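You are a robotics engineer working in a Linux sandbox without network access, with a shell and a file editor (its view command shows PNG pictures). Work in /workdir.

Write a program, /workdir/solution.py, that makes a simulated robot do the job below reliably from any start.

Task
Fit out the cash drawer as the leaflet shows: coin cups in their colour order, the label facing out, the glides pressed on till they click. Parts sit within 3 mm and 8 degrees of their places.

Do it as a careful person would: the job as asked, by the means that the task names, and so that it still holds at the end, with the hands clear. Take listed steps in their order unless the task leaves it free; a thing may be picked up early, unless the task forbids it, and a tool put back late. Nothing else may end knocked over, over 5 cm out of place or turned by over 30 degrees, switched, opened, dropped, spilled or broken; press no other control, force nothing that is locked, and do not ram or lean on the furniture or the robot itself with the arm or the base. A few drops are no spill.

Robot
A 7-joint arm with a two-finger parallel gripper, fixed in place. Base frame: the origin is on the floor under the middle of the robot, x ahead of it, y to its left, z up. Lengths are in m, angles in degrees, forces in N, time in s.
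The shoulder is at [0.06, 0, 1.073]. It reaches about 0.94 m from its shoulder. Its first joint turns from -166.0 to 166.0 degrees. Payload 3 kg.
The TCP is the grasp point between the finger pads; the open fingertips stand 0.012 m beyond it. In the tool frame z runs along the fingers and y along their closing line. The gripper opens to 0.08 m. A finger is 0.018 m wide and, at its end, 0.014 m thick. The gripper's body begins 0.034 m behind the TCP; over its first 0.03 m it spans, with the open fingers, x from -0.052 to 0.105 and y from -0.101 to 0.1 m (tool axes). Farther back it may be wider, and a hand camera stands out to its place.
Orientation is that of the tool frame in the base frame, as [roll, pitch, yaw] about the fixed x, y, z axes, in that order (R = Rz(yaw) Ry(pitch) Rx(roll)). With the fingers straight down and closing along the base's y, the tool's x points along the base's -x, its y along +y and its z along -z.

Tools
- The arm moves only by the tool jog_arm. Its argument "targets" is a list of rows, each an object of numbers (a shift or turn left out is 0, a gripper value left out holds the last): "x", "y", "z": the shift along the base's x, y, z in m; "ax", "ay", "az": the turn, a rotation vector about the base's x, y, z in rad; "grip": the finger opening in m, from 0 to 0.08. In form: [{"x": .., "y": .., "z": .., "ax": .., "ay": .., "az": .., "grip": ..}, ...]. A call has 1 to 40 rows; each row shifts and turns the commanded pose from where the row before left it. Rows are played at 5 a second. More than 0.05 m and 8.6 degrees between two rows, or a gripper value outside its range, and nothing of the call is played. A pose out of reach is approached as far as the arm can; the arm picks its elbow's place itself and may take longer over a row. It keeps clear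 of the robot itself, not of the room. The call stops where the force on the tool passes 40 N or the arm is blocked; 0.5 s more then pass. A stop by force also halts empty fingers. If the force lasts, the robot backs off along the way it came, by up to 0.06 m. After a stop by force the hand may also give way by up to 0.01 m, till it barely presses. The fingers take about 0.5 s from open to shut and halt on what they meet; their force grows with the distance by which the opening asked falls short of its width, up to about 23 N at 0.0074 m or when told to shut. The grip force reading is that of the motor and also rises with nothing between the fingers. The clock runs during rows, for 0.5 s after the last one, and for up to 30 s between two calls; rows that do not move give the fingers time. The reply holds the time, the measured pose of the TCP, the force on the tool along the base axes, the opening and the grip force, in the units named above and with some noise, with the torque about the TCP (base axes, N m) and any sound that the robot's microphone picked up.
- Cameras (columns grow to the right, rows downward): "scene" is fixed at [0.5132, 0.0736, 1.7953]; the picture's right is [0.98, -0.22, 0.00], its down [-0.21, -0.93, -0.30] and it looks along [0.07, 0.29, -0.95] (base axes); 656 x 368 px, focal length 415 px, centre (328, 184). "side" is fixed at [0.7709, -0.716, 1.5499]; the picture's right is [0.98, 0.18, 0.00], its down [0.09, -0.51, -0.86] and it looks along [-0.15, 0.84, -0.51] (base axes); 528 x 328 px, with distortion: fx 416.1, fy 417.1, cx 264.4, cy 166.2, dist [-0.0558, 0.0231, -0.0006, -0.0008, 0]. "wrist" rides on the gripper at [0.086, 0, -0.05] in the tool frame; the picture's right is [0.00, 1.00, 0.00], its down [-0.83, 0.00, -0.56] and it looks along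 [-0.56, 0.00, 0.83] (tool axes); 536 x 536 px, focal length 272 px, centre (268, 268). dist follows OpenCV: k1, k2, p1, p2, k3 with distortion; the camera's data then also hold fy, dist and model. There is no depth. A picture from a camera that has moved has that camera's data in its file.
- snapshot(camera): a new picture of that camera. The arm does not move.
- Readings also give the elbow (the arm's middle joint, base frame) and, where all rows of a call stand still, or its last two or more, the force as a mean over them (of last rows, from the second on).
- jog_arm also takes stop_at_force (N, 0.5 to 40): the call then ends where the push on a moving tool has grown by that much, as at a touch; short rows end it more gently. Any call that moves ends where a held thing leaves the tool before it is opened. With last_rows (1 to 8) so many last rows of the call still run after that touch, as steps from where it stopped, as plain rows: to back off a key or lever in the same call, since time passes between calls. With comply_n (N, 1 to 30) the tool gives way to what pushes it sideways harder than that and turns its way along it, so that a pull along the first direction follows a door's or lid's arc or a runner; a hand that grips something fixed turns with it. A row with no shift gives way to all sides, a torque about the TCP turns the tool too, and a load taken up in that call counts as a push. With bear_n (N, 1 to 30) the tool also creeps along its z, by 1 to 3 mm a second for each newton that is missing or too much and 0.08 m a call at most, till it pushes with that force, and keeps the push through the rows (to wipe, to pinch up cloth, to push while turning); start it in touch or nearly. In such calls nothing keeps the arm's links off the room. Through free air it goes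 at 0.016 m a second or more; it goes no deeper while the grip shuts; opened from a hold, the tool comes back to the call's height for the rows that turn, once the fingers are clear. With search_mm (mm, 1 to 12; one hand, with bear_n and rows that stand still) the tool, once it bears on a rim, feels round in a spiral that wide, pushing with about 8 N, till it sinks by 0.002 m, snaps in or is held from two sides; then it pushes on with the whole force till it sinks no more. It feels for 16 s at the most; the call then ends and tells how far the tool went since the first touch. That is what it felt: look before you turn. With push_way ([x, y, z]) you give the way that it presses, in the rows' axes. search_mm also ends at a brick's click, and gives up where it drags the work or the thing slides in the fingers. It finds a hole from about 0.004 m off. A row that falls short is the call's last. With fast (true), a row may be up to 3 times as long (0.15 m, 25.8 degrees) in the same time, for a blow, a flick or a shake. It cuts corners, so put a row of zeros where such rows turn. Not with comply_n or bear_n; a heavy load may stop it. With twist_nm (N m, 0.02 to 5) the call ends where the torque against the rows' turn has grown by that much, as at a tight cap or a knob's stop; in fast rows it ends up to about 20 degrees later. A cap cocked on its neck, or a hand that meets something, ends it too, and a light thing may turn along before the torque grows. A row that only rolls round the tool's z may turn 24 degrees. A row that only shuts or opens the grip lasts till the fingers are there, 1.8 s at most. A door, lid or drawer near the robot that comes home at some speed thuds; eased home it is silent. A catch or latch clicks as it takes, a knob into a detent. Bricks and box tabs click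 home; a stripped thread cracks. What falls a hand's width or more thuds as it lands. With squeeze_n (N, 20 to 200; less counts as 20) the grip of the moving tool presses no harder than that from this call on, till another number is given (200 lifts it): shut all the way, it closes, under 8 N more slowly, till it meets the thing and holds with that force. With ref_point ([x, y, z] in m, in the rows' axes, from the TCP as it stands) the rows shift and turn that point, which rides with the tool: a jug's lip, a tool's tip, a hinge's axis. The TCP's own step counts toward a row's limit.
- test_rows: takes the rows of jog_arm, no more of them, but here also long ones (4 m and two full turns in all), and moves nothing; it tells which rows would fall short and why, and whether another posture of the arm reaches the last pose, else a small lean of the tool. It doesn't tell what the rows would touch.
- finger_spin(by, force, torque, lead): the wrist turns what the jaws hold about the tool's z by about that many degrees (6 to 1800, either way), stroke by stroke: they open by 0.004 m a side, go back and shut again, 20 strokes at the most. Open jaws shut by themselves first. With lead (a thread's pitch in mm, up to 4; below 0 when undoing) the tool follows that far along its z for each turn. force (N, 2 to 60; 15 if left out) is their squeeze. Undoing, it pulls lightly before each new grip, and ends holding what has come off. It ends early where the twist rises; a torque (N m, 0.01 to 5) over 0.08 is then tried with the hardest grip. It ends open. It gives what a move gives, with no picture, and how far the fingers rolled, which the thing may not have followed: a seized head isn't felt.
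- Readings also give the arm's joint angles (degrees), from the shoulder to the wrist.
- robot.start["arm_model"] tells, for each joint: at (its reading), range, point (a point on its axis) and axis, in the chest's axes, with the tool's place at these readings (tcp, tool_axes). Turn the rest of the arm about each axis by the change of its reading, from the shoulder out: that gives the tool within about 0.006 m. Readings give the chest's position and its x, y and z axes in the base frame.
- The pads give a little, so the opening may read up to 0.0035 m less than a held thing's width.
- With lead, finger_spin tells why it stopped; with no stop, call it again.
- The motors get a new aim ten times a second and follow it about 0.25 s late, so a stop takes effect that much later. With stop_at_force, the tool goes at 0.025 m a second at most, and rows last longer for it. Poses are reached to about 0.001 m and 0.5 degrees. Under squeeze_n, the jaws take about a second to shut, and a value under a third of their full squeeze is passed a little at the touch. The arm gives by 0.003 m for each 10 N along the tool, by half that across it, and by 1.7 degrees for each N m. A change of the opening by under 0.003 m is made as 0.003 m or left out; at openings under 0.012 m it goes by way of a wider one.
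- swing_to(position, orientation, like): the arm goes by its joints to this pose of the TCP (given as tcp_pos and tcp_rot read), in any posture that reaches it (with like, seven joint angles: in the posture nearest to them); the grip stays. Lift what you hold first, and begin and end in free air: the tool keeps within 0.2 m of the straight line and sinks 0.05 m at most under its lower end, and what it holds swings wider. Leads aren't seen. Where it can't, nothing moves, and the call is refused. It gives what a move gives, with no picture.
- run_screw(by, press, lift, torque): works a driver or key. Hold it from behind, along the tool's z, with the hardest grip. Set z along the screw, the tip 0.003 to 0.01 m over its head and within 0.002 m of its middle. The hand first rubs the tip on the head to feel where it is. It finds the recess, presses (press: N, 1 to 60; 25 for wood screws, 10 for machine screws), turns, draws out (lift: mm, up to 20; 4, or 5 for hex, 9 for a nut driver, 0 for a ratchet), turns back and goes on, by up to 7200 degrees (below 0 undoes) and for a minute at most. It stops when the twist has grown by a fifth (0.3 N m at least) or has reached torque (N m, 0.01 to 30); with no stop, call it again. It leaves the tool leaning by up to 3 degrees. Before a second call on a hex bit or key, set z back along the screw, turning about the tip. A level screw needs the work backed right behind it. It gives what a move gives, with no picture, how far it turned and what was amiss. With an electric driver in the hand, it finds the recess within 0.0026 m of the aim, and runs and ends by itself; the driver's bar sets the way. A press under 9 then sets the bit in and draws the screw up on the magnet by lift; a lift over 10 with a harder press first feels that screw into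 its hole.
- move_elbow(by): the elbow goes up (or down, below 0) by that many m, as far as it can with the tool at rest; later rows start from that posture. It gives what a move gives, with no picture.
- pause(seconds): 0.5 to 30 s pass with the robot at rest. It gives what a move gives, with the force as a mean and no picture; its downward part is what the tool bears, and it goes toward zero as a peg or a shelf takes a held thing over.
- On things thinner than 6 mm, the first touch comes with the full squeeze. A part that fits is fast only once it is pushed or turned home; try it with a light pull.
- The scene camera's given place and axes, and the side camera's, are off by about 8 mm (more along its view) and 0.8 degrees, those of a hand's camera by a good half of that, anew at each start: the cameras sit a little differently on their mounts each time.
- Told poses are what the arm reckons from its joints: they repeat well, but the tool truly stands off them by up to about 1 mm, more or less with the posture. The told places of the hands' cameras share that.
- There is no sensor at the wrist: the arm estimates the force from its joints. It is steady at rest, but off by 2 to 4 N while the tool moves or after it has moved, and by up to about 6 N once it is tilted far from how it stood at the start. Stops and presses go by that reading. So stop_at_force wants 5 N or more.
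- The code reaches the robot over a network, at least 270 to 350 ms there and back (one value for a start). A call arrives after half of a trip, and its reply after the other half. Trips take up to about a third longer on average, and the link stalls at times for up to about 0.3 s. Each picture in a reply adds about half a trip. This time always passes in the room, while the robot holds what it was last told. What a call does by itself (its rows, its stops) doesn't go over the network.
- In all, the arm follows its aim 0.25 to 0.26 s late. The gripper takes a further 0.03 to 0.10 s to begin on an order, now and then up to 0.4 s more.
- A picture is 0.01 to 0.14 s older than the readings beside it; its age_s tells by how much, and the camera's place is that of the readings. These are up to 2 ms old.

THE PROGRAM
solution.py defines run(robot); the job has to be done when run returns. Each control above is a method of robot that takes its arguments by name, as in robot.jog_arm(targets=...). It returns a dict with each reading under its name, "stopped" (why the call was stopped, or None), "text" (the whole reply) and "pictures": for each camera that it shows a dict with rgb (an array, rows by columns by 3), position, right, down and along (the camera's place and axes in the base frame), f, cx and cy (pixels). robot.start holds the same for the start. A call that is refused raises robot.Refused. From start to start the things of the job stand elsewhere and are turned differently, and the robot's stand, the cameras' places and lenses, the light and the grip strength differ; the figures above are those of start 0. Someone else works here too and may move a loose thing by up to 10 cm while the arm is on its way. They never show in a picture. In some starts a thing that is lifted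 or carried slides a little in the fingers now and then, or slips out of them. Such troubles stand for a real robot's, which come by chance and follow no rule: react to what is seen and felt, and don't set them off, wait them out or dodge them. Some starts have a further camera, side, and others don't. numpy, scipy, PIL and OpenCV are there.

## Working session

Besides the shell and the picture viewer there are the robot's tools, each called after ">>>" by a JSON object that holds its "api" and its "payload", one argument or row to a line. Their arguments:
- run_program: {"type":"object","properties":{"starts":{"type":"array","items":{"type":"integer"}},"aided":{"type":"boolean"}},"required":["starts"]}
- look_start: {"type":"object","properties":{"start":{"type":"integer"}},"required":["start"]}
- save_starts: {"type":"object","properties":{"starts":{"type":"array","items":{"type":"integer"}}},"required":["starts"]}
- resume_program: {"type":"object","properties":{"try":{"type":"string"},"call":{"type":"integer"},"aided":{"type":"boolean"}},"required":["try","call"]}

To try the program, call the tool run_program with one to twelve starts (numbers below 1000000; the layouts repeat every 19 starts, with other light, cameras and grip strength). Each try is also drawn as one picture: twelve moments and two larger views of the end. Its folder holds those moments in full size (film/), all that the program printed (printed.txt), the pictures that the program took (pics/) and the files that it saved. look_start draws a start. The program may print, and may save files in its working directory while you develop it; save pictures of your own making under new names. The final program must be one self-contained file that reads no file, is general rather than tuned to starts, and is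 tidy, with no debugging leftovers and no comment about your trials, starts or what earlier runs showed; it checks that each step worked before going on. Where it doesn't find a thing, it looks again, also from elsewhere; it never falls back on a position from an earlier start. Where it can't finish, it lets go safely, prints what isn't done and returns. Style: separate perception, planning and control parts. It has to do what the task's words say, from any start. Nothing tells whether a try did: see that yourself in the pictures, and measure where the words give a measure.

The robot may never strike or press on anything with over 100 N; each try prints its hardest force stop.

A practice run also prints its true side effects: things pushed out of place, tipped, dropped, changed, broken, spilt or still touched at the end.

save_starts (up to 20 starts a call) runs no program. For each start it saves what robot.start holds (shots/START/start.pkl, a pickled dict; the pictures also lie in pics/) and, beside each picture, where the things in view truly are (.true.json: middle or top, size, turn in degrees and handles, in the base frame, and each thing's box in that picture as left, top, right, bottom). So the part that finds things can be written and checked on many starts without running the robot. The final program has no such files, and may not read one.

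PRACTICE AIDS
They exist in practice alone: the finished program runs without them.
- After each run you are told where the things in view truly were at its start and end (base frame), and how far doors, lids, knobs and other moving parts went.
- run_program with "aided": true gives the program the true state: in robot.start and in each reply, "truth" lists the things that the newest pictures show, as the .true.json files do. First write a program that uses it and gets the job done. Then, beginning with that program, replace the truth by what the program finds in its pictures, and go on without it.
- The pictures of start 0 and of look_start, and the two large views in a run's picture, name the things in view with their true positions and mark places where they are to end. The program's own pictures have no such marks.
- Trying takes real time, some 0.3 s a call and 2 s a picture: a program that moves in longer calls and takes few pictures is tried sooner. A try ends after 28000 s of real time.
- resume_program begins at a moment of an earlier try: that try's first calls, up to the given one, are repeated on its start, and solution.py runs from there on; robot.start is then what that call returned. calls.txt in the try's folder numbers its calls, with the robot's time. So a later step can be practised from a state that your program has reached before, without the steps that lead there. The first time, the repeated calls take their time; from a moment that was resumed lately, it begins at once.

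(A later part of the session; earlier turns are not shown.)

```bash
cd /workdir && cat src/00_head.py src/10_geometry.py src/20_shapes.py src/25_kinds.py
```

```text
"""Fits out the cash drawer as its leaflet shows.

The program has four parts: the shapes of the things, perception (finding those shapes in
pictures), planning (grasps that the arm can reach and that touch nothing) and control (the arm
and the steps of the job).
"""

import collections
import dataclasses
import functools
import itertools
import math

import cv2
import numpy as np
from scipy.ndimage import map_coordinates
from scipy.optimize import least_squares
from scipy.spatial import ConvexHull
from scipy.spatial.transform import Rotation



class Setback(Exception):
    """A step did not work."""
# ----------------------------------------------------------------------------
# Geometry helpers.  Lengths are in mm, angles in degrees, poses are 4x4.
# ----------------------------------------------------------------------------

X, Y, Z = np.eye(3)


def pose(position=(0, 0, 0), turn=(0, 0, 0)):
    """A pose from a position and a rotation vector."""
    T = np.eye(4)
    T[:3, :3] = cv2.Rodrigues(np.radians(np.asarray(turn, float)))[0]
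    T[:3, 3] = position
    return T


def upright(x, y, z, yaw=0.0):
    return pose((x, y, z), (0, 0, yaw))


def offset(six):
    return pose(six[:3], six[3:6])


def inverse(T):
    out = np.eye(4)
    out[:3, :3] = T[:3, :3].T
    out[:3, 3] = -T[:3, :3].T @ T[:3, 3]
    return out


def apply(T, points):
    return np.asarray(points, float) @ T[:3, :3].T + T[:3, 3]


def turn_of(R):
    """The rotation vector of a rotation matrix or pose."""
    return Rotation.from_matrix(R[:3, :3]).as_rotvec(degrees=True)


def yaw_of(T):
    return math.degrees(math.atan2(T[1, 0], T[0, 0]))


def tilt_of(T):
    return math.degrees(math.acos(np.clip(T[2, 2], -1, 1)))


def about(pivot, six):
    """A shift and a turn about the pivot."""
    return pose(pivot) @ offset(six) @ pose(-np.asarray(pivot, float))


def levelled(T, pivot=(0, 0, 0)):
    """The upright pose with the same yaw that has the pivot at the same place."""
    return upright(*apply(T, pivot), yaw_of(T)) @ pose(-np.asarray(pivot, float))


def change(a, b):
    """The shift and the rotation vector that lead from pose a to pose b."""
    return np.r_[b[:3, 3] - a[:3, 3], turn_of(b[:3, :3] @ a[:3, :3].T)]


def steps(a, b, length, angle=7.0):
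    """Poses on the straight way from a to b, no more than that length and angle apart."""
    way = change(a, b)
    count = max(1, math.ceil(max(np.linalg.norm(way[:3]) / length, np.linalg.norm(way[3:]) / angle)))
    return [moved(a, way * (i + 1) / count) for i in range(count)]


def moved(T, six):
    """The pose shifted and turned about its own origin, along the base's axes."""
    out = offset(six) @ T
    out[:3, 3] = T[:3, 3] + six[:3]
    return out


def wrap(angle, period=360.0):
    return (angle + period / 2) % period - period / 2


def unit(v):
    v = np.asarray(v, float)
    return v / np.maximum(np.linalg.norm(v, axis=-1, keepdims=True), 1e-12)


def shifted(T, by):
    out = T.copy()
    out[:3, 3] += by
    return out


def grid(*axes):
    """All combinations of the values on the axes, one a row."""
    return np.stack(np.meshgrid(*axes, indexing="ij"), -1).reshape(-1, len(axes)).astype(float)


def span(half, step):
    n = int(round(half / step))
    return np.arange(-n, n + 1) * step


def circle(radius, z, count=24):
    turn = np.radians(np.arange(count) * 360 / count)
    return np.c_[radius * np.cos(turn), radius * np.sin(turn), np.full(count, z)]


def rounded(half_x, half_y, radius, z):
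    """The corners of a level rectangle with round corners, anticlockwise."""
    arcs = apply(upright(0, 0, 0, 11.25), circle(radius / math.cos(math.radians(11.25)), z, 16))
    return arcs + np.sign(arcs) * (half_x - radius, half_y - radius, 0)


class Shape:
    """A rigid thing as a camera sees it: edges, round flanks, and solids that hide them.

    An edge's light is 1 where its left side is the brighter one, -1 where its right side is,
    and 0 where either may be.
    """

    def __init__(self, spacing=2.0):
        self.spacing = spacing
        self.points = np.zeros((0, 3))
        self.tangents = np.zeros((0, 3))
        self.lights = np.zeros(0)
        self.flanks = []
        self.bodies = []
        self.solids = []
        self.corners = []
        self.margin = 0.7

    def _add(self, points, tangents, light):
        self.lights = np.r_[self.lights, np.full(len(points), light)]
        self.points = np.vstack([self.points, points])
        self.tangents = np.vstack([self.tangents, unit(tangents)])
        return self

    def _stations(self, length):
        n = max(2, int(length / self.spacing))
        return (np.arange(n)[:, None] + 0.5) / n

    def line(self, a, b, light=0):
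        a, b = np.array(a, float), np.array(b, float)
        s = self._stations(np.linalg.norm(b - a))
        return self._add(a + s * (b - a), np.tile(b - a, (len(s), 1)), light)

    def path(self, corners, light=0, closed=False):
        for a, b in zip(corners, list(corners[1:]) + ([corners[0]] if closed else [])):
            self.line(a, b, light)
        return self

    def ring(self, centre, radius, light=0, axes=(X, Y), arc=(0, 360)):
        n = max(int(abs(arc[1] - arc[0]) / 24), int(np.radians(abs(arc[1] - arc[0])) * radius / self.spacing))
        a = np.radians(arc[0] + (arc[1] - arc[0]) * (np.arange(n)[:, None] + 0.5) / n)
        return self._add(centre + radius * (np.cos(a) * axes[0] + np.sin(a) * axes[1]),
                         np.cos(a) * axes[1] - np.sin(a) * axes[0], light)

    def flank(self, a, b, radius, light=0, radius_b=None):
        """The two outlines of a cylinder or cone from a to b; light is 1 if it is brighter than the ground."""
        self.flanks.append((np.array(a, float), np.array(b, float), radius, radius_b or radius, light))
        return self

    def hull(self, corners):
        self.solids.append(np.unique(ConvexHull(corners).equations.round(6), axis=0))
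        self.corners.append(np.asarray(corners, float))
        return self

    def body(self, corners, light=0):
        """A convex solid that shows by its silhouette; light is 1 if it is brighter than the ground."""
        self.bodies.append((np.asarray(corners, float), light))
        return self.hull(corners)

    def block(self, low, high):
        return self.hull(grid(*zip(low, high)))

    def rod(self, a, b, radius):
        a, b = np.array(a, float), np.array(b, float)
        side = np.linalg.svd((b - a)[None])[2][1:]
        rim = circle(radius, 0, 12)[:, :2] @ side
        return self.hull(np.vstack([a + rim, b + rim]))

    def box(self, low, high):
        """A solid block with all its edges."""
        corners = grid(*zip(low, high))
        for i, j in itertools.combinations(range(8), 2):
            if np.count_nonzero(corners[i] != corners[j]) == 1:
                self.line(corners[i], corners[j])
        return self.block(low, high)

    def hides(self, points, eye, margin=-0.3):
        """Which points have one of the solids, grown by margin, between them and the eye."""
        hidden = np.zeros(len(points), bool)
        for planes in self.solids:
            at_point = points @ planes[:, :3].T + planes[:, 3] - margin
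            at_eye = planes[:, :3] @ eye + planes[:, 3] - margin
            cross = at_point / np.where(at_point == at_eye, 1e-9, at_point - at_eye)
            enter = np.where(at_point > 0, np.where(at_eye > 0, 2, cross), 0).max(1)
            leave = np.where((at_point <= 0) & (at_eye > 0), cross, 1).min(1)
            hidden |= enter < leave
        return hidden

    def distance(self, points):
        """About how far the nearest of the points is from the solids; below zero inside them."""
        return min((points @ planes[:, :3].T + planes[:, 3]).max(1).min() for planes in self.solids)

    def outline(self, eye):
        """Points, tangents and lights of all that shows from the eye."""
        points, tangents, lights = [self.points], [self.tangents], [self.lights]
        for a, b, ra, rb, light in self.flanks:
            axis = unit(b - a)
            across = (eye - a) - axis * ((eye - a) @ axis)
            cos = max(ra, rb) / max(np.linalg.norm(across), 1e-6)
            s = self._stations(np.linalg.norm(b - a))
            for side in (-1, 1) if cos < 0.8 else ():
                out = cos * unit(across) + side * math.sqrt(1 - cos ** 2) * np.cross(axis, unit(across))
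                start, run = a + ra * out, b - a + (rb - ra) * out
                points.append(start + s * run)
                tangents.append(np.tile(unit(run), (len(s), 1)))
                lights.append(np.full(len(s), side * light))
        for corners, light in self.bodies:
            ahead = unit(corners.mean(0) - eye)
            right = np.linalg.svd(ahead[None])[2][1]
            local = (corners - eye) @ np.c_[right, np.cross(right, ahead), ahead]
            rim = corners[cv2.convexHull((local[:, :2] / local[:, 2:]).astype(np.float32), returnPoints=False)[:, 0]]
            runs = np.roll(rim, -1, 0) - rim
            ends = np.cumsum(np.linalg.norm(runs, axis=1))
            s = self._stations(ends[-1])[:, 0] * ends[-1]
            side = np.searchsorted(ends, s)
            points.append(rim[side] + runs[side] - (ends[side] - s)[:, None] * unit(runs[side]))
            tangents.append(unit(runs[side]))
            lights.append(np.full(len(s), light))
        points, tangents, lights = np.vstack(points), np.vstack(tangents), np.concatenate(lights)
        shown = ~self.hides(points, eye)
        return points[shown], tangents[shown], lights[shown]
# ----------------------------------------------------------------------------
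# The shapes of the things
#
# The drawer's frame lies on the table under the middle of its tray: x to the right, y to the
# rear.  A part's frame lies at the middle of its foot and has the drawer's axes once it is fitted.
# ----------------------------------------------------------------------------

RIM, FLOOR, FRONT = 53.0, 6.0, -121.85
CELLS = (-108.0, -36.0, 36.0, 108.0)
CROSS_GUIDES, LONG_GUIDE, PIN_ROW = (-72.0, 0.0, 72.0), -46.75, 84.0
POCKET, HOLDER, SOCKETS = (89.95, -110.8), (-91.9, -123.6), (0.0, -128.2)
STUDS = [(x, y) for y in (80.1, -76.8) for x in (-155.1, 155.1)]


def drawer_shape():
    shape = Shape(2.5)
    x, y, (px, py), hx = 143.35, 99.77, POCKET, HOLDER[0]
    shape.line((-148, FRONT, RIM), (px - 9, FRONT, RIM), 1).line((px + 9, FRONT, RIM), (148, FRONT, RIM), 1)
    shape.line((-140, -y, RIM), (140, -y, RIM), -1).line((-140, y, RIM), (140, y, RIM), 1)
    shape.line((-140, 102.95, RIM), (140, 102.95, RIM), -1).line((-140, FRONT, 3.3), (140, FRONT, 3.3), 1)
    shape.path([(px + a, py + b, RIM) for a, b in
                ((-6.6, -7.4), (-15.4, -7.4), (-15.4, 7.4), (15.4, 7.4), (15.4, -7.4), (6.6, -7.4))], 1)
    shape.block((-152, FRONT, 0), (152, -y, RIM)).block((-146, y, 0), (146, 103, RIM))
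    for side in (-1, 1):
        shape.line((side * 164, -97, 52.85), (side * 164, 98, 52.85), side)
        shape.line((side * x, -97, RIM), (side * x, 97, RIM), -side)
        shape.line((side * 152.1, -120, RIM), (side * 152.1, -102, RIM), side)
        shape.line((px + side * 6.6, FRONT, 37), (px + side * 6.6, FRONT, 52))
        shape.block((side * x, -y, 0), (side * 164, 103, 52.85))
        socket = np.array([side * 32, SOCKETS[1], 0])
        shape.ring(socket + 37.15 * Z, 3.2, -1).flank(socket + 16 * Z, socket + 33 * Z, 6.7)
        shape.rod(socket + 14 * Z, socket + 36.5 * Z, 6.6)
        shape.line((hx + side * 28.2, -128.4, 17), (hx + side * 28.2, -128.4, 42))
        shape.line((hx + side * 22.75, -128.4, 20), (hx + side * 22.75, -128.4, 40))
        shape.block((hx + side * 22.75, -128.4, 15.4), (hx + side * 28.2, FRONT, 41))
        for wall in (-1, 1):
            shape.line((side * 138, LONG_GUIDE + wall * 1.3, 10), (side * 138, LONG_GUIDE + wall * 1.3, 42), wall * side)
            for guide in CROSS_GUIDES:
                shape.line((guide + wall * 1.3, side * 95, 10), (guide + wall * 1.3, side * 95, 42), -wall * side)
    for cell in CELLS:
        shape.flank((cell, PIN_ROW, 14), (cell, PIN_ROW, 40), 2.95)
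    for stud in STUDS:
        shape.flank((*stud, 54), (*stud, 59), 2.4).rod((*stud, RIM), (*stud, 61), 2.3)
    return shape


def leaflet_shape():
    """The room that the leaflet and its stand take up behind the drawer."""
    return Shape().hull([(x, y, z) for x in (-225, 225) for y, z in ((128, 0), (132, 40), (277, 322), (330, 0))])


def divider_shape(half, slots=()):
    shape = Shape(2.0)
    cuts = [-half] + [slot + side * 3.8 for slot in slots for side in (-1, 1)] + [half]
    for a, b in zip(cuts[::2], cuts[1::2]):
        shape.line((a + 1, -1, 44), (b - 1, -1, 44), 1).line((a + 1, 1, 44), (b - 1, 1, 44), -1)
    for x, y in grid((-half, half), (-1, 1)):
        shape.line((x, y, 20), (x, y, 43))
    return shape.block((-half, -1, 0), (half, 1, 44))


def plate_ends(length, height):
    """The two ends of a plate's bright top edge."""
    shape = Shape(0.25)
    for side in (-1, 1):
        shape.line((side * length / 2, -0.6, height), (side * length / 2, 0.6, height), side)
    return shape


def weight_shape():
    shape = Shape(2.0)
    shape.ring(37 * Z, 3.15, -1).body(np.vstack([circle(7, 2), circle(7, 36.2), circle(6.2, 37)]))
    shape.ring(2 * Z, 11.3, -1, arc=(0, 180)).line((-10, -76.3, 2), (10, -76.3, 2), -1)
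    shape.line((15, -70, 2), (11.3, 0, 2), -1).line((-11.3, 0, 2), (-15, -70, 2), -1)
    return shape.block((-11, -76, 0), (11, 7, 2))


def cup_shape():
    shape = Shape(2.5)
    shape.body(np.vstack([rounded(28.6, 21, 5.5, 0), rounded(30, 22, 7, 33.3)]))
    shape.path(rounded(28.27, 20.27, 5.5, 34), -1, closed=True)
    return shape.body(grid((-1.4, 1.4), (-20, 20), (33, 45.6)))


def lock_shape():
    shape = Shape(1.5)
    shape.path([(-15, -7, 30), (15, -7, 30), (15, 7, 30), (-15, 7, 30)], closed=True).block((-15, -7, 0), (15, 7, 30))
    for x, y in grid((-15, 15), (-7, 7)):
        shape.line((x, y, 12), (x, y, 29))
    shape.box((-7.8, -1.8, 30), (7.8, 1.8, 44))
    return shape.body(apply(pose((0, -7, 18.45), (90, 0, 0)), np.vstack([circle(5.9, 0), circle(5.9, 4.6), circle(5, 5.5)])))


def label_shape():
    shape = Shape(1.5)
    shape.line((-24, -1, 38), (24, -1, 38), 1).line((-24, 1, 38), (24, 1, 38), -1)
    for x, y in grid((-25, 25), (-1, 1)):
        shape.line((x, y, 12), (x, y, 37))
    return shape.block((-25, -1, 0), (25, 1, 38))


def pull_shape():
    """The pull's frame lies midway between the tips of its pins."""
    shape = Shape(1.5)
    for x in (-32, 32):
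        shape.ring((x, 0, 29.25), 3.95).flank((x, 0, 21), (x, 0, 27.5), 5.4).rod((x, 0, 20), (x, 0, 28.5), 5.3)
        shape.flank((x, 0, 12), (x, 0, 19), 2.95).rod((x, 0, 0), (x, 0, 20), 2.9)
        shape.flank((x, -7, 24.25), (x, -19, 24.25), 3.9).rod((x, 0, 24.25), (x, -24, 24.25), 3.8)
    return shape.flank((-24, -26.1, 24.25), (24, -26.1, 24.25), 3.9).rod((-30, -26.1, 24.25), (30, -26.1, 24.25), 3.8)


def glide_shape():
    return Shape(1.5).ring(12 * Z, 6.85, 1).body(np.vstack([circle(8, 0), circle(8, 10.7), circle(6.85, 12)]))


def finger_shape(opening):
    """The two fingers, in the tool frame."""
    shape, gap = Shape(), opening / 2
    shape.margin = 0.0
    for side in (-1, 1):
        shape.block((-10, side * (gap - 0.3), -10), (10, side * (gap + 14.5), 12))
        shape.hull(np.vstack([grid((-10.5, 10.5), side * (gap + np.array([5, 15.5])), [-6]),
                              grid((-12, 12), side * (gap + np.array([13, 27])), [-24]),
                              grid((-12, 12), side * (gap + np.array([13, 29])), [-40])]))
    return shape


@functools.cache
def hand_points(opening):
    """Points on the hand wherever it could come to touch something, in the tool frame."""
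    def skin(low, high, step=6.0):
        points = grid(*(np.linspace(a, b, max(2, math.ceil(abs(b - a) / step) + 1)) for a, b in zip(low, high)))
        return points[((points == low) | (points == high)).any(1)]

    gap = opening / 2
    fingers = np.vstack([skin((-9, gap, -6), (9, gap + 14, 12))]
                        + [skin((-11, gap + out - 8, z), (11, gap + out, z - 0.1))
                           for out, z in ((17, -11), (20.5, -16), (24, -21), (27, -26))])
    return np.vstack([fingers, fingers * (1, -1, 1), skin((-23, -101, -40), (23, 101, -34)),
                      skin((68, -17, -85), (105, 17, -44)), skin((-52, -60, -85), (-30, 60, -42), 8),
                      skin((-45, -104, -150), (35, 104, -60), 25), skin((-55, -55, -300), (55, 55, -150), 40)])


DRAWER, LEAFLET = drawer_shape(), leaflet_shape()
@dataclasses.dataclass(eq=False)
class Kind:
    """A kind of part: how it looks, where the kit keeps it, how it is held and how it is fitted."""

    name: str
    shape: Shape
    store: tuple         # the side of the drawer on which its board lies: x0, x1, y0, y1
    levels: tuple        # the heights at which its foot may stand
    period: float        # the turn after which it is the same again; 0 if it is round
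    places: list         # its places in the drawer
    grip: tuple          # the point by which it is held
    headings: tuple      # the ways that the hand may face there
    width: float         # its width between the fingers
    tips: float          # the fingertips stay above this height on it
    sway: tuple          # how far it may be turned in the hand, about the tool's axes
    mouth: float         # the height of its foot at which it enters its place
    play: float          # how well it has to be lined up there
    entered: float       # the height of its foot below which it may be let go
    push: float = 0.0    # the force with which it is pressed home; 0 if it just stands there
    crown: tuple = ()    # the point at which it is pressed
    sag: float = 0.0     # how far it leans about its x on its board

    @property
    def corners(self):
        return np.vstack(self.shape.corners)

    @property
    def size(self):
        return np.ptp(self.corners, axis=0)

    @property
    def opening(self):
        return min(80.0, max(self.width + 10, 15))

    @property
    def is_plate(self):
        return self.size[1] < 3

    @property
    def is_long(self):
        return self.size[0] > 150

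    def grasped(self, opening):
        return max(0.35 * self.width, self.width - 4) < opening < self.width + 2

    def lowest(self, place):
        """The height to which the hand lowers its foot; the fingers on the label end over the drawer's front."""
        return RIM + 13.5 - self.grip[2] if self is LABEL else place[2, 3] - 1.5


LEFT, RIGHT, AHEAD = (-480, -170, -270, 170), (175, 440, -270, 150), (-170, 170, -250, -145)
IN_SLOT, LOOSE, ALL_ROUND = (5,), (0, 6, 12, 18), tuple(range(0, 360, 10))
SLOT_DEPTH = 13.0

LONG_DIVIDER = Kind(
    "long divider", divider_shape(142, CROSS_GUIDES), LEFT, IN_SLOT, 180, [upright(0, LONG_GUIDE, FLOOR)],
    grip=(0, 0, 36), headings=(0, 180), width=2, tips=16, sway=(0.15, 0.3, 0.1),
    mouth=RIM, play=0.5, entered=17, push=10, crown=(36, 0, 44))
CROSS_DIVIDER = Kind(
    "cross divider", divider_shape(99), LEFT, IN_SLOT, 360, [upright(x, 0, FLOOR, 90) for x in CROSS_GUIDES],
    grip=(-20, 0, 36), headings=(0,), width=2, tips=16, sway=(0.15, 0.3, 0.1),
    mouth=RIM, play=0.5, entered=17, push=10, crown=(0, 0, 44))
WEIGHT = Kind(
    "note weight", weight_shape(), RIGHT, LOOSE, 360, [upright(x, PIN_ROW, FLOOR) for x in CELLS],
    grip=(0, 0, 31), headings=ALL_ROUND, width=14, tips=5, sway=(0.3, 2, 3),
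    mouth=45, play=0.5, entered=20)
CUP = Kind(
    "coin cup", cup_shape(), RIGHT, LOOSE, 180, [upright(x, -73.75, FLOOR) for x in CELLS],
    grip=(0, 0, 38), headings=(90, 270), width=3, tips=15, sway=(0.3, 2, 0.3),
    mouth=RIM, play=0.6, entered=17)
LOCK = Kind(
    "lock", lock_shape(), AHEAD, IN_SLOT, 360, [upright(*POCKET, 23)],
    grip=(0, 0, 42), headings=(0, 180), width=3.6, tips=31, sway=(0.2, 0.7, 0.2),
    mouth=RIM, play=0.3, entered=40, push=20, crown=(0, 0, 44))
LABEL = Kind(
    "label", label_shape(), AHEAD, IN_SLOT, 360, [upright(*HOLDER, 18.6)],
    grip=(0, 0, 35), headings=(0, 180), width=2, tips=20, sway=(0.2, 0.5, 0.2),
    mouth=RIM, play=0.35, entered=36.5, push=10, crown=(0, 0, 38))
PULL = Kind(
    "pull", pull_shape(), AHEAD, IN_SLOT, 360, [upright(*SOCKETS, 17.15)],
    grip=(0, -16.5, 25), headings=(90,), width=71.8, tips=14.5, sway=(1, 2, 0.5),
    mouth=37.2, play=0.4, entered=28, push=20, crown=(0, -6, 29.25), sag=3)
GLIDE = Kind(
    "glide", glide_shape(), LEFT, LOOSE, 0, [upright(*stud, RIM) for stud in STUDS],
    grip=(0, 0, 12), headings=ALL_ROUND, width=16, tips=1.3, sway=(0.3, 1.5, 0.01),
    mouth=61, play=0.45, entered=57.5, push=32, crown=(0, 0, 12))
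KINDS = (LONG_DIVIDER, CROSS_DIVIDER, WEIGHT, CUP, LOCK, LABEL, PULL, GLIDE)
```

```bash
cd /workdir && cat src/30_pictures.py src/35_search.py src/40_drawer.py src/45_colours.py
```

```text
# ----------------------------------------------------------------------------
# Perception: pictures, and fitting shapes to their edges
# ----------------------------------------------------------------------------

GAMMA = 2.2


class Picture:
    """A camera picture with its pose and, for the hand camera, the hand that shows in it."""

    def __init__(self, data, tool=None, opening=None):
        self.rgb = np.asarray(data["rgb"])
        self.size = np.array(self.rgb.shape[1::-1])
        u, _, vt = np.linalg.svd(np.c_[data["right"], data["down"], data["along"]])
        self.told = np.eye(4)
        self.told[:3, :3] = u @ vt
        self.told[:3, 3] = 1000 * np.asarray(data["position"])
        self.camera = self.told
        self.focal = np.array([data["f"], data.get("fy", data["f"])])
        self.centre = np.array([data["cx"], data["cy"]]) - 0.5
        self.distortion = data.get("dist")
        self.tool, self.opening = tool, opening
        self.blockers = [] if tool is None else [(finger_shape(opening), tool)]
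        self.tone = np.sqrt(self.rgb.astype(np.float32) + 8) * 16
        self.linear = (self.rgb.astype(np.float32) + 8) ** GAMMA
        self._gradients = {}

    def mounted(self, correction):
        """Applies the correction of the camera's mount."""
        self.camera = self.told @ correction
        return self

    @property
    def eye(self):
        return self.camera[:3, 3]

    def pixels(self, local):
        """Pixels of points given in the camera's frame."""
        n = local[..., :2] / np.maximum(local[..., 2:], 1e-3)
        if self.distortion is not None:
            r2 = np.minimum((n ** 2).sum(-1, keepdims=True), 1.5)
            n = n * (1 + self.distortion[0] * r2 + self.distortion[1] * r2 ** 2)
        return n * self.focal + self.centre

    def project(self, points):
        return self.pixels(apply(inverse(self.camera), points))

    def rays(self, pixels):
        n = (np.asarray(pixels, float) - self.centre) / self.focal
        return np.concatenate([n, np.ones_like(n[..., :1])], -1) @ self.camera[:3, :3].T

    def on_level(self, pixels, z):
        """Where the rays through the pixels meet the level z."""
        rays = self.rays(pixels)
        return self.eye + rays * (z - self.eye[2]) / np.minimum(rays[..., 2:], -1e-6)

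    def inside(self, pixels, border=5):
        return ((pixels > border) & (pixels < self.size - 1 - border)).all(-1)

    def shows(self, points, others=()):
        """Which points lie in the picture with neither the hand nor the other things before them."""
        shown = self.inside(self.project(points))
        for shape, T in itertools.chain(self.blockers, others):
            back = inverse(T)
            shown[shown] = ~shape.hides(apply(back, points[shown]), apply(back, self.eye), shape.margin)
        return shown

    def colours(self, points):
        """The colours at points of the base frame."""
        px = self.project(points).astype(np.float32).reshape(-1, points.shape[-2], 2)
        return cv2.remap(self.rgb, px, None, cv2.INTER_LINEAR).reshape(points.shape).astype(np.float32)

    def gradients(self, blur):
        """Products of the colour gradients (xx, xy, yy), and the gradient of brightness."""
        if blur not in self._gradients:
            smooth = cv2.GaussianBlur(self.tone, (0, 0), blur)
            gx, gy = (cv2.Sobel(smooth, cv2.CV_32F, *d) / 8 for d in ((1, 0), (0, 1)))
            self._gradients[blur] = (np.dstack([(a * b).mean(2) for a, b in ((gx, gx), (gx, gy), (gy, gy))]),
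                                     np.dstack([gx.mean(2), gy.mean(2)]))
        return self._gradients[blur]

    def contrast(self, pixels, normals, lights, blur):
        """From 0 to 1: how clearly an edge with these normals and lights passes through the pixels."""
        px = pixels.astype(np.float32).reshape(-1, pixels.shape[-2], 2)
        g, slope = (cv2.remap(m, px, None, cv2.INTER_LINEAR).reshape(pixels.shape[:-1] + (-1,))
                    for m in self.gradients(blur))
        nx, ny = normals[..., 0], normals[..., 1]
        across = g[..., 0] * nx * nx + 2 * g[..., 1] * nx * ny + g[..., 2] * ny * ny
        clear = np.sqrt(np.maximum(across - 2 * (g[..., 0] + g[..., 2] - across), 0))
        clear = np.where(lights * (slope[..., 0] * nx + slope[..., 1] * ny) < 0, 0.1 * clear, clear)
        return clear / (clear + 6.0 / (0.8 + blur))

    def edges_near(self, pixels, normals, lights, reach):
        """For each pixel, the distance along its normal to the edge that stands out, and its strength."""
        taps = span(reach + 1.5, 0.5)
        along = normals[:, ::-1] * (1, -1)
        px = (pixels[:, None, None] + taps[:, None, None] * normals[:, None, None]
              + span(2, 1)[:, None] * along[:, None, None])
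        samples = cv2.remap(self.linear, px.astype(np.float32).reshape(len(px), -1, 2), None,
                            cv2.INTER_CUBIC, borderMode=cv2.BORDER_REPLICATE)
        profile = samples.reshape(len(px), len(taps), -1, 3).mean(2)
        rise = (profile[:, 4:] - profile[:, :-4] + profile[:, 3:-1] - profile[:, 1:-3]) / 3
        slope, taps = np.sqrt((rise ** 2).mean(2)), taps[3:-3]
        left, mid, right = slope[:, :-2], slope[:, 1:-1], slope[:, 2:]
        level = np.maximum(profile[:, 3:-3].mean(2), 1.0)
        merit = np.where((mid >= left) & (mid > right), mid, 0) * 8 / GAMMA * level ** (0.5 / GAMMA - 1)
        merit[lights[:, None] * rise[:, 1:-1].sum(2) < 0] = 0
        best = (np.sqrt(merit) * np.exp(-0.5 * (taps / (0.8 * reach)) ** 2)).argmax(1)
        left, mid, right, merit = (a[np.arange(len(px)), best] for a in (left, mid, right, merit))
        fine = 0.25 * (left - right) / np.minimum(left - 2 * mid + right, -1e-6)
        return taps[best] + np.clip(fine, -0.25, 0.25), merit


class Sighting:
    """The part of a shape's outline that shows in a picture when the shape stands at a pose."""

    def __init__(self, picture, shape, T, others=()):
        self.picture = picture
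        points, tangents, lights = shape.outline(apply(inverse(T), picture.eye))
        self.total = len(points)
        shown = picture.shows(apply(T, points), others)
        self.points, self.tangents, self.lights = points[shown], tangents[shown], lights[shown]

    def image(self, T):
        """Pixels and their normals for a pose, or for a stack of poses, in the base frame."""
        local = inverse(self.picture.camera) @ T
        R, t = np.swapaxes(local[..., :3, :3], -1, -2), local[..., None, :3, 3]
        pixels = self.picture.pixels(self.points @ R + t)
        run = self.picture.pixels((self.points + 0.1 * self.tangents) @ R + t) - pixels
        return pixels, unit(run[..., ::-1] * (1, -1))

    def scores(self, poses, blur):
        """Mean edge contrast along the outline for each pose."""
        if len(self.points) == 0:
            return np.zeros(len(poses))
        chunks = np.array_split(poses, 1 + len(poses) * len(self.points) // 200000)
        return np.concatenate([self.picture.contrast(*self.image(c), self.lights, blur).mean(1) for c in chunks])

    def match(self, T, reach):
        """Pairs the outline with the nearest edges of the picture."""
        self.pixels, self.normals = self.image(T)
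        self.distance, self.strength = np.zeros(0), np.zeros(0)
        if len(self.points):
            self.distance, self.strength = self.picture.edges_near(self.pixels, self.normals, self.lights, reach)
        self.weight = np.clip((self.strength - 1.0) / 4.0, 0, 1)
        return self

    def misfit(self, T):
        pixels = self.picture.pixels(apply(inverse(self.picture.camera) @ T, self.points))
        return ((pixels - self.pixels) * self.normals).sum(1) - self.distance


class Fit:
    """What a fit found: its parameters, their covariance, and how much of the outline lay on edges."""

    def __init__(self, x, covariance, good):
        self.x, self.covariance = x, covariance
        self.count, self.support = int(good.sum()), good.sum() / max(len(good), 1)


def fit_edges(views, placement, prior, start=None, reaches=(4, 2.5, 2)):
    """Finds the parameters that lay shapes on the pictures' edges.

    views are (picture, shape, hiding things); placement(x) gives one pose for each of them;
    prior is the spread that each parameter is expected to have about zero.
    """
    prior = np.asarray(prior, float)
    x = np.zeros(len(prior)) if start is None else np.array(start, float)
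    for reach in reaches:
        seen = [Sighting(p, shape, T, others).match(T, reach)
                for (p, shape, others), T in zip(views, placement(x))]

        def misfit(at):
            return np.concatenate([s.misfit(T) for s, T in zip(seen, placement(at))])

        trust = np.concatenate([s.weight for s in seen])
        error = misfit(x)
        J = np.stack([(misfit(x + 0.01 * e) - error) / 0.01 for e in np.eye(len(x))], 1)
        step = np.zeros(len(x))
        for scale in np.geomspace(reach / 2, reach / 4, 8):
            w = 2.0 * trust / (1 + ((error + J @ step) / scale) ** 2) ** 2
            H = J.T @ (J * w[:, None]) + np.diag(prior ** -2)
            step = -np.linalg.solve(H, J.T @ (w * error) + x / prior ** 2)
        x, error = x + step, error + J @ step
    return Fit(x, np.linalg.inv(H), (abs(error) < 1.0) & (trust > 0.2))
def sweep(pictures, shape, frame, region, levels, yaws, cell, blur, count=6, others=(), apart=(12, 12)):
    """The likeliest upright poses of a shape in a region (x0, x1, y0, y1) of a frame, by its edges.

    Gives (evidence, pose) pairs, the best first, that lie this far apart along the shape's x or y.
    """
    pad = int(np.linalg.norm(np.vstack(shape.corners)[:, :2], axis=1).max() / cell) + 3
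    xs, ys = (low + cell * np.arange(-pad, int((high - low) / cell) + 1 + pad) for low, high in (region[:2], region[2:]))
    nx, ny, ground = len(xs) - 2 * pad, len(ys) - 2 * pad, grid(xs, ys, [0]).reshape(len(xs), len(ys), 3)
    storey = max(cell, 3.0)

    @functools.cache
    def layer(picture, height):
        points = apply(frame, ground + height * storey * Z)
        shown = picture.shows(points[::2, ::2].reshape(-1, 3), others).reshape(points[::2, ::2].shape[:2])
        pixels = picture.project(points)
        runs = [(picture.project(points + 0.1 * axis) - pixels).astype(np.float32) for axis in frame[:3, :3].T]
        return pixels, runs, shown.repeat(2, 0).repeat(2, 1)[:len(xs), :len(ys)]

    @functools.cache
    def response(picture, height, heading, light):
        pixels, runs, shown = layer(picture, height)
        run = runs[2] if heading is None else math.cos(heading) * runs[0] + math.sin(heading) * runs[1]
        return np.where(shown, picture.contrast(pixels, unit(run[..., ::-1] * (1, -1)), light, blur) - 0.25, 0).astype(np.float32)

    best, choice = np.full((nx, ny), -np.inf), np.zeros((nx, ny, 2))
    for yaw in yaws:
        turn = upright(0, 0, 0, yaw)
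        middle = frame @ upright(np.mean(region[:2]), np.mean(region[2:]), np.mean(levels), yaw)
        marks = []
        for picture in pictures:
            points, tangents, lights = shape.outline(apply(inverse(middle), picture.eye))
            pick = np.unique(np.linspace(0, len(points) - 1, 90).astype(int))
            for point, tangent, light in zip(apply(turn, points[pick]), apply(turn, tangents[pick]), lights[pick]):
                half, step = divmod(round(math.atan2(tangent[1], tangent[0]) * 8 / math.pi), 8)
                heading, sense = (None, np.sign(tangent[2])) if abs(tangent[2]) > 0.7 else (step * math.pi / 8, (-1) ** half)
                marks.append((picture, point[2], heading, light * sense, *(pad + np.round(point[:2] / cell).astype(int))))
        for level in levels:
            total = np.zeros((nx, ny), np.float32)
            for picture, z, heading, light, i, j in marks:
                total += response(picture, round((level + z) / storey), heading, light)[i:i + nx, j:j + ny]
            total *= len(pictures) / len(marks)
            choice[total > best] = level, yaw
            best = np.maximum(best, total)
    found, places = [], ground[pad:pad + nx, pad:pad + ny]
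    while len(found) < count and best.max() > 0:
        i, j = np.unravel_index(best.argmax(), best.shape)
        T = upright(*places[i, j, :2], *choice[i, j])
        found.append((best[i, j], frame @ T))
        best[(abs(apply(inverse(T), places)[..., :2]) < apart).all(-1)] = 0
    return found


def settle(pictures, shape, T, prior, others=(), reaches=(4, 2.5, 2), pivot=(0, 0, 0)):
    """Refines a shape's pose; prior is its spread along and about the shape's own axes. Gives the pose and the fit."""
    def placement(x):
        return [T @ about(pivot, x)] * len(pictures)

    fit = fit_edges([(picture, shape, others) for picture in pictures], placement, np.maximum(prior, 1e-3), reaches=reaches)
    return placement(fit.x)[0], fit
# ----------------------------------------------------------------------------
# Perception: the drawer, and the true seat of the hand camera
# ----------------------------------------------------------------------------

POSTURE_ERROR = np.repeat([0.4, 0.05], 3)


def spot_drawer(pictures, shoulder):
    """Rough poses of whatever looks like the drawer within the arm's reach, the likeliest first."""
    region = (shoulder[0] - 850, shoulder[0] + 850, shoulder[1] - 850, shoulder[1] + 850)
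    found = []
    for picture in pictures:
        levels = shoulder[2] - np.arange(250, 450, 40)
        for _, T in sweep([picture], DRAWER, np.eye(4), region, levels, np.arange(0, 360, 3), 7, 1.4, count=4, apart=(15, 15)):
            T, fit = settle([picture], DRAWER, T, (10, 10, 30, 0, 0, 3), reaches=(4, 3, 2, 2))
            if fit.support > 0.7 and fit.count > 300:
                found.append((fit.support, T))
    return [T for _, T in sorted(found, key=lambda item: -item[0])]


def sight_drawer(picture, drawer, prior, others=(), reaches=(4, 2.5, 2)):
    """Where the drawer seems to be in one picture; the fit's parameters are the camera's displacement."""
    seen = inverse(picture.camera) @ drawer

    def placement(x):
        return [picture.camera @ inverse(offset(x)) @ seen]

    fit = fit_edges([(picture, DRAWER, others)], placement, prior, reaches=reaches)
    return placement(fit.x)[0], fit


def catch_drawer(picture, guess, room):
    """Like sight_drawer, from a guess that may be off by room."""
    tries = sweep([picture], DRAWER, guess, (-room, room, -room, room), span(room, 6), span(room / 10, 1), 3, 2.0, count=3)
    sights = [sight_drawer(picture, T, np.repeat([10, 1.0], 3), reaches=(6, 4, 2.5, 2)) for _, T in tries]
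    sights = [sight for sight in sights if sight[1].support > 0.55 and sight[1].count > 80]
    return max(sights, key=lambda sight: sight[1].support, default=None)


def calibrate(sights, guess):
    """The camera mount's correction and the drawer's pose that explain (picture, seen pose, fit) best."""
    scales = [np.linalg.cholesky(np.linalg.inv(3 * fit.covariance + np.diag(POSTURE_ERROR ** 2))).T for *_, fit in sights]

    def misfit(x):
        rows = [x[:6] / (6, 6, 12, 0.6, 0.6, 0.6)]
        for (picture, seen, _), scale in zip(sights, scales):
            camera = guess @ upright(*x[6:]) @ inverse(seen) @ picture.camera
            error = inverse(camera) @ picture.told @ offset(x[:6])
            rows.append(scale @ np.r_[error[:3, 3], turn_of(error)])
        return np.concatenate(rows)

    x = least_squares(misfit, least_squares(misfit, np.zeros(10)).x, loss="soft_l1", f_scale=2.0).x
    return offset(x[:6]), guess @ upright(*x[6:])
# ----------------------------------------------------------------------------
# Perception: colours, and the leaflet
# ----------------------------------------------------------------------------

HUES = {"red": (335, 378, 0.35), "yellow": (38, 70, 0.38), "green": (80, 170, 0.22), "blue": (195, 255, 0.28)}


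def colour_masks(rgb, white, strictness=1.0):
    """For each cup colour, which of the pixels have its hue and enough saturation."""
    hsv = cv2.cvtColor((rgb / (255 * white)).astype(np.float32).reshape(-1, 1, 3), cv2.COLOR_RGB2HSV).reshape(rgb.shape)
    return {name: ((hsv[..., 0] - low) % 360 < high - low) & (hsv[..., 1] > least * strictness) & (hsv[..., 2] > 0.08)
            for name, (low, high, least) in HUES.items()}


def surface_colours(pictures, T, points, others=()):
    """The colours at those of a thing's points that show in the pictures."""
    points = apply(T, points)
    return np.vstack([p.colours(points)[p.shows(points, others)] for p in pictures])


def leaflet_patches(picture, drawer, mask):
    """The largest patches of a mask that lie on the leaflet, as (how far right, centre, area)."""
    mask = cv2.morphologyEx(mask.astype(np.uint8), cv2.MORPH_CLOSE, np.ones((3, 3)))
    _, _, stats, centres = cv2.connectedComponentsWithStats(mask)
    eye, rays, areas = apply(inverse(drawer), picture.eye), picture.rays(centres) @ drawer[:3, :3], stats[:, 4]
    keep = np.flatnonzero(LEAFLET.hides(eye + 1000 * rays, eye) & (areas > 20) & (areas < 3000))
    return [(rays[i, 0] / rays[i, 1], centres[i], areas[i]) for i in keep[np.argsort(-areas[keep])][:7]]


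def read_cup_order(picture, drawer, white):
    """The cups' colours from left to right in the leaflet's drawings of the drawer, or None."""
    smooth = cv2.GaussianBlur(picture.rgb.astype(np.float32), (0, 0), 1.0)
    votes = collections.Counter()
    for strictness in (0.7, 1.0, 1.3):
        patches = [[(*patch, name) for patch in leaflet_patches(picture, drawer, mask)]
                   for name, mask in colour_masks(smooth, white, strictness).items()]
        for row in itertools.product(*patches):
            _, centres, areas, names = zip(*sorted(row, key=lambda patch: patch[0]))
            gaps = np.diff(centres, axis=0)
            pitch = np.linalg.norm(gaps.mean(0))
            even = np.linalg.norm(gaps - gaps.mean(0), axis=1).max() < 0.25 * pitch
            if even and max(areas) < 2.2 * min(areas) and pitch < 1.9 * math.sqrt(np.mean(areas)):
                votes[names] += sum(areas)
    order, weight = (votes.most_common(1) or [(None, 0)])[0]
    return order if weight > 0.75 * sum(votes.values()) else None


def print_on(pictures, T):
    """How strongly print shows on the front of a label at this pose."""
    points = apply(T, grid(span(17, 0.7), [-1], np.arange(17, 24)))
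    marks = [0.0]
    for picture in pictures:
        if unit(apply(inverse(T), picture.eye))[1] < -0.2 and picture.shows(points).all():
            tone = np.log(picture.colours(points)[:, 1] + 8).reshape(-1, 7)
            marks.append(abs(tone[4:] - tone[:-4]).mean())
    return max(marks)
```

```bash
cd /workdir && cat src/50_bench.py src/60_planning.py
```

```text
# ----------------------------------------------------------------------------
# Perception: the parts on the bench and in the hand
# ----------------------------------------------------------------------------

@dataclasses.dataclass(eq=False)
class Part:
    kind: Kind
    pose: np.ndarray
    colour: str = None
    fitted: bool = False


class Bench:
    """What is known of the drawer, the parts and the hand camera."""

    def __init__(self, picture):
        self.lens = inverse(picture.tool) @ picture.told
        self.mount, self.white = np.eye(4), np.ones(3)
        self.drawer = None
        self.parts = []
        self.spots = []

    def things(self, but=None):
        return [(DRAWER, self.drawer)] + [(p.kind.shape, p.pose) for p in self.parts if p is not but]

    def spare(self, kind, colour=None):
        return [p for p in self.parts if p.kind is kind and not p.fitted and colour in (None, p.colour)]

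    def missing(self, kind):
        return len(kind.places) - sum(p.kind is kind for p in self.parts)

    def vacate(self, part):
        """Notes the spot on a board that a part leaves free."""
        if (part.kind.levels is LOOSE or part.kind.is_long) and DRAWER.distance(apply(inverse(self.drawer), [part.pose[:3, 3]])) > 30:
            self.spots.append(part.pose[:3, 3] + SLOT_DEPTH * Z * part.kind.is_long)

    def forget(self, kind):
        self.parts = [p for p in self.parts if p.fitted or p.kind is not kind]

    def balance(self, picture):
        """Takes the drawer's grey as white."""
        grey = np.median(surface_colours([picture], self.drawer, grid(span(60, 10), [-111], [RIM])), 0)
        self.white = grey / grey.mean()

    def search(self, kind, pictures, region):
        """Adds the parts of a kind that stand in a region of the drawer's frame and are not known yet."""
        missing = self.missing(kind)
        if missing == 0:
            return
        yaws = np.arange(0, 180 if kind.is_plate else kind.period or 1, 1.0 if kind.is_long else 4.0)
        apart = (200, 10) if kind.is_long else (14, 14)
        for evidence, T in sweep(pictures, kind.shape, self.drawer, region, kind.levels, yaws, 2.0, 1.3,
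                                 missing + 4, self.things(), apart):
            T, fit = settle(pictures, kind.shape, T @ about(kind.grip, (0, 0, 0, kind.sag, 0, 0)),
                            (3, 3, 3, kind.sag / 3, 0, 4 if kind.period else 0), self.things(), pivot=kind.grip)
            part = Part(kind, self.squared(kind, T, pictures))
            if missing and evidence > 0.12 * len(pictures) and self.believable(part, pictures, fit):
                self.parts.append(part)
                missing -= 1

    def review(self, pictures, region):
        """Forgets the spare parts that the pictures should show and don't, and looks for all that are missing."""
        for part in [p for p in self.parts if not p.fitted and p.kind.levels is LOOSE]:
            others = self.things(part)
            if all(picture.shows(apply(part.pose, part.kind.corners), others).mean() > 0.7 for picture in pictures):
                _, fit = settle(pictures, part.kind.shape, part.pose, (1, 1, 0.5, 0, 0, 1), others)
                if not self.believable(part, pictures, fit, part):
                    self.parts.remove(part)
        for kind in KINDS:
            self.search(kind, pictures, region)

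    def squared(self, kind, T, pictures):
        """Stands a part on the nearest known level, and tells a plate's front from its back."""
        local = inverse(self.drawer) @ T
        rise = min((level - local[2, 3] for level in kind.levels), key=abs)
        T = shifted(T, rise * Z) if abs(rise) < 2.5 and not kind.sag else T
        about_face = upright(0, 0, 0, 180)
        if kind.is_plate and abs(wrap(yaw_of(local) - yaw_of(kind.places[0]))) > 90:
            T = T @ about_face
        if kind is LABEL and print_on(pictures, T @ about_face) > max(0.06, 2 * print_on(pictures, T)):
            T = T @ about_face
        return T

    def believable(self, part, pictures, fit, known=None):
        """Whether a fit shows a part of that kind where no other one is; notes a cup's colour."""
        kind, others = part.kind, self.things(known)
        middle = apply(part.pose, [(0, 0, kind.size[2] / 2)])
        if fit.support < 0.55 or fit.count < 20 or any(s.distance(apply(inverse(T), middle)) < 3 for s, T in others[1:]):
            return False
        if kind is CUP:
            colours = surface_colours(pictures, part.pose, grid((-24, -14, 0, 14, 24), span(16, 8), [34]), others)
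            shares = {name: mask.mean() for name, mask in colour_masks(colours, self.white).items()} if len(colours) else {}
            name = max(shares, key=shares.get, default=None)
            if name is None or shares[name] < 0.4 or part.colour not in (None, name):
                return False
            part.colour = name
        if kind is GLIDE:
            top = surface_colours(pictures, part.pose, circle(4, 12, 8), others) / self.white
            return len(top) > 0 and np.median(top.min(1) / np.maximum(top.max(1), 1)) > 0.78 and np.median(top) > 90
        return True

    def refit(self, part, picture):
        """Measures a part again from near; tells whether it is still there."""
        kind, others = part.kind, self.things(part)
        loose = kind.levels is LOOSE
        prior = (*[2.0 if loose else 0.7] * 2, 0.4, kind.sag / 3, 0, (2.0 if loose else 0.5) * bool(kind.period))
        guesses = [part.pose]
        if loose:
            yaws = span(12, 3) if kind.period else [0]
            guesses += [T for _, T in sweep([picture], kind.shape, part.pose, (-24, 24, -24, 24), [0], yaws, 1.5, 2.0, 2, others)]
        T, fit = max((settle([picture], kind.shape, T, prior, others, (6, 4, 2.5, 2), kind.grip) for T in guesses),
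                     key=lambda found: found[1].support)
        if not self.believable(dataclasses.replace(part, pose=T), [picture], fit, part):
            return False
        if kind.is_long:
            poses = np.array([T @ pose(along * X) for along in span(5, 0.1)])
            scores = Sighting(picture, plate_ends(*kind.size[::2]), T, others).scores(poses, 0.8)
            T = poses[scores.argmax()]
        part.pose = T
        return True

    def in_hand(self, part, picture, held):
        """The part's pose in the tool frame, from what it was before; it may have slid down since."""
        kind, found = part.kind, []
        for slide in (0, 2.5, 5, 7.5, 10):
            def placement(x):
                return [shifted(picture.tool @ offset(x) @ held, -slide * Z)]

            fit = fit_edges([(picture, kind.shape, ())], placement, (0.6, 0.15, 1.0, *kind.sway), reaches=(6, 4, 2.5, 2))
            found.append((fit.support + 0.08 * (slide == 0), placement(fit.x)[0]))
        support, T = max(found, key=lambda item: item[0])
        return inverse(picture.tool) @ T if support > 0.4 else held

    def drawer_in(self, picture):
        """The drawer's pose as this very picture shows it, which cancels the arm's and the camera's errors."""
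        T, fit = sight_drawer(picture, self.drawer, np.repeat([0.7, 0.08], 3), self.things()[1:])
        return T if fit.support > 0.4 else self.drawer
# ----------------------------------------------------------------------------
# Planning: poses that the arm reaches and that touch nothing
# ----------------------------------------------------------------------------

TWIST_RANGE = (-188.0, 98.0)
SKYLINE = 80.0


def hand_pose(position, heading, lean=0.0):
    """Fingers down, the camera looking toward the heading; a lean swings the fingertips that way."""
    return upright(*position, heading) @ pose(turn=(0, 180, 0)) @ pose(turn=(0, -lean, 0))


def grip_pose(kind, heading, lean):
    """The tool's pose in the frame of a part that it holds."""
    x, y, z = kind.grip
    tips = 12 * math.cos(math.radians(lean)) + 8 * abs(math.sin(math.radians(lean)))
    return hand_pose((x, y, max(z, kind.tips + tips)), heading, lean)


class Reach:
    """What the arm can reach, from the lengths in its model."""

    def __init__(self, start):
        model = start["arm_model"]
        axes, origin = np.array(start["chest axes"]), 1000 * np.array(start["chest position"])
        self.shoulder, elbow, wrist, tcp = 1000 * np.array([*(model["point"][i] for i in (1, 3, 4)), model["tcp"]]) @ axes + origin
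        self.length = np.linalg.norm(elbow - self.shoulder) + np.linalg.norm(wrist - elbow)
        fingers = np.array(model["tool_axes"][2]) @ axes
        self.back, self.aside = (tcp - wrist) @ fingers, np.linalg.norm(np.cross(tcp - wrist, fingers))

    def slack(self, T):
        """How much farther the arm could stretch."""
        x, y, z = apply(inverse(T), self.shoulder)
        return self.length - math.hypot(math.hypot(x, y) - self.aside, z + self.back)

    def bearing(self, position):
        return math.degrees(math.atan2(*(position - self.shoulder)[1::-1]))

    def posture(self, T):
        """Position, tilt of the fingers as a rotation vector, and twist of the last joint."""
        axis = np.cross(-Z, T[:3, 2])
        tilt = unit(axis) * math.degrees(math.atan2(np.linalg.norm(axis), -T[2, 2]))
        heading = yaw_of(pose(turn=-tilt) @ T) + 180
        middle = np.mean(TWIST_RANGE)
        return np.r_[T[:3, 3], tilt, middle + wrap(self.bearing(T[:3, 3]) - heading - middle)]

    def tool(self, posture):
        return moved(hand_pose(posture[:3], self.bearing(posture[:3]) - posture[6]), np.r_[0, 0, 0, posture[3:6]])

    def allows(self, T, slack=3.0):
        return self.slack(T) >= slack and TWIST_RANGE[0] <= self.posture(T)[6] <= TWIST_RANGE[1]


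class Planner:
    """Chooses viewpoints, grips and routes among the things on the bench."""

    def __init__(self, reach, bench):
        self.reach, self.bench = reach, bench

    def clearance(self, points, but=None):
        """The distance from points to the nearest thing."""
        least = np.inf
        for shape, T in [(LEAFLET, self.bench.drawer)] + self.bench.things(but):
            local, corners = apply(inverse(T), points), np.vstack(shape.corners)
            near = ((local > corners.min(0) - 25) & (local < corners.max(0) + 25)).all(1)
            if near.any():
                least = min(least, shape.distance(local[near]))
        return least

    def viewpoint(self, target, heading, distance, lean=0.0):
        """A pose from which the camera looks at a point of the drawer's frame, about as asked."""
        hand = hand_points(80)
        choices = grid(span(90, 10), np.arange(0, 45, 5), (0, 30, 60))
        for turn, more, back in choices[np.argsort(abs(choices) @ (1, 1.5, 1))]:
            T = self.bench.drawer @ hand_pose(target, heading + turn, lean + more)
            T = T @ pose(-apply(self.bench.lens, (distance + back) * Z))
            points = apply(T, hand)
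            if (self.reach.allows(T, 15) and points[:, 2].min() > self.bench.drawer[2, 3] + SKYLINE
                    and self.clearance(points) > 20):
                return T
        raise Setback("no viewpoint is within reach")

    def rating(self, T, part, opening):
        """The cost of a tool pose at a part; infinite if the arm can't take it or the hand would touch something."""
        if not self.reach.allows(T):
            return np.inf
        room = self.clearance(apply(T, hand_points(opening)), part) if opening else np.inf
        cost = 0.5 * max(0, 25 - self.reach.slack(T)) + 2 * max(0, 5 - room) + 0.02 * abs(self.reach.posture(T)[6])
        return cost if room > 0.5 else np.inf

    def hold(self, part, start, goal):
        """The best hold for carrying a part from a pose to a goal pose, which may be None.

        Gives the tool's pose in the part's frame and the goal turned as suits the arm, or None.
        """
        kind, best, least = part.kind, None, np.inf
        turns = np.arange(0, 360, kind.period or 10)

        @functools.cache
        def cost(at_goal, heading, lean):
            T = (goal if at_goal else levelled(start, kind.grip)) @ grip_pose(kind, heading, lean)
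            if at_goal and kind is LABEL:
                T = shifted(T, max(0.0, self.bench.drawer[2, 3] + RIM + 18 - T[2, 3]) * Z)
            return self.rating(T, part, kind.opening)

        for lean in sorted(span(40, 4), key=abs):
            for heading in kind.headings if 0.4 * abs(lean) < least else ():
                first = 0.4 * abs(lean) + cost(False, heading, lean)
                for turn in turns if first < least else ():
                    total = first + (0 if goal is None else cost(True, (heading + turn) % 360, lean))
                    if total < least:
                        best, least = (grip_pose(kind, heading, lean), goal if goal is None else goal @ upright(0, 0, 0, turn)), total
        return best

    def stopover(self, part, goal):
        """A hold and a free spot for setting a part down where it can be gripped anew for its goal."""
        first = self.hold(part, part.pose, None)
        corners = np.vstack([grid(*(np.linspace(a, b, 8) for a, b in zip(c.min(0), c.max(0)))) for c in part.kind.shape.corners])
        for spot in sorted(self.bench.spots, key=lambda spot: np.linalg.norm(spot - part.pose[:3, 3])) if first else ():
            for turn in sorted(span(180, 30), key=abs):
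                T = upright(*spot, yaw_of(part.pose) + turn)
                if (self.rating(T @ first[0], part, part.kind.opening) < 6 and self.clearance(apply(T, corners), part) > 6
                        and self.hold(part, T, goal)):
                    return first[0], T
        raise Setback(f"the {part.kind.name} can't be gripped where it is")

    def press_pose(self, part, tool):
        """The tool, turned as it is, with its fingertips on a part's crown; a thin edge gets one fingertip."""
        low = np.clip(-40 * tool[2, 0], -7, 7)
        aside = 6 if part.kind.width < 5 else 0
        return shifted(tool, apply(part.pose, part.kind.crown) - apply(tool, (low, aside, 12)))

    def route(self, start, goal, body, length):
        """Poses that lead up, across and down to the goal, with the body's points clear of everything."""
        floor = self.bench.drawer[2, 3] + SKYLINE

        def raised(T):
            return shifted(T, max(0.0, floor - apply(T, body)[:, 2].min()) * Z)

        first, last = self.reach.posture(raised(start)), self.reach.posture(raised(goal))
        porch = np.r_[apply(self.bench.drawer, (0, -110, 0))[:2], max(first[2], last[2]), 0, 0, 0]
        for corners in ([first, last], [first, np.r_[porch, first[6]], np.r_[porch, last[6]], last]):
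            across = [raised(start)] + [raised(T) for a, b in zip(corners, corners[1:]) for T in self.sweep(a, b, length)]
            if all(self.reach.slack(T) > 0 and LEAFLET.distance(apply(inverse(self.bench.drawer) @ T, body)) > 4 for T in across):
                break
        poses = [start] + across + [goal]
        return [T for a, b in zip(poses, poses[1:]) if np.abs(change(a, b)).max() > 0.3 for T in steps(a, b, length + 2, 8)]

    def sweep(self, a, b, length):
        way = b - a
        turn = abs(way[6] - wrap(self.reach.bearing(b[:3]) - self.reach.bearing(a[:3])))
        count = max(1, math.ceil(max(np.linalg.norm(way[:3]) / length, math.hypot(turn, *way[3:6]) / 7)))
        return [self.reach.tool(a + way * (i + 1) / count) for i in range(count)]
```

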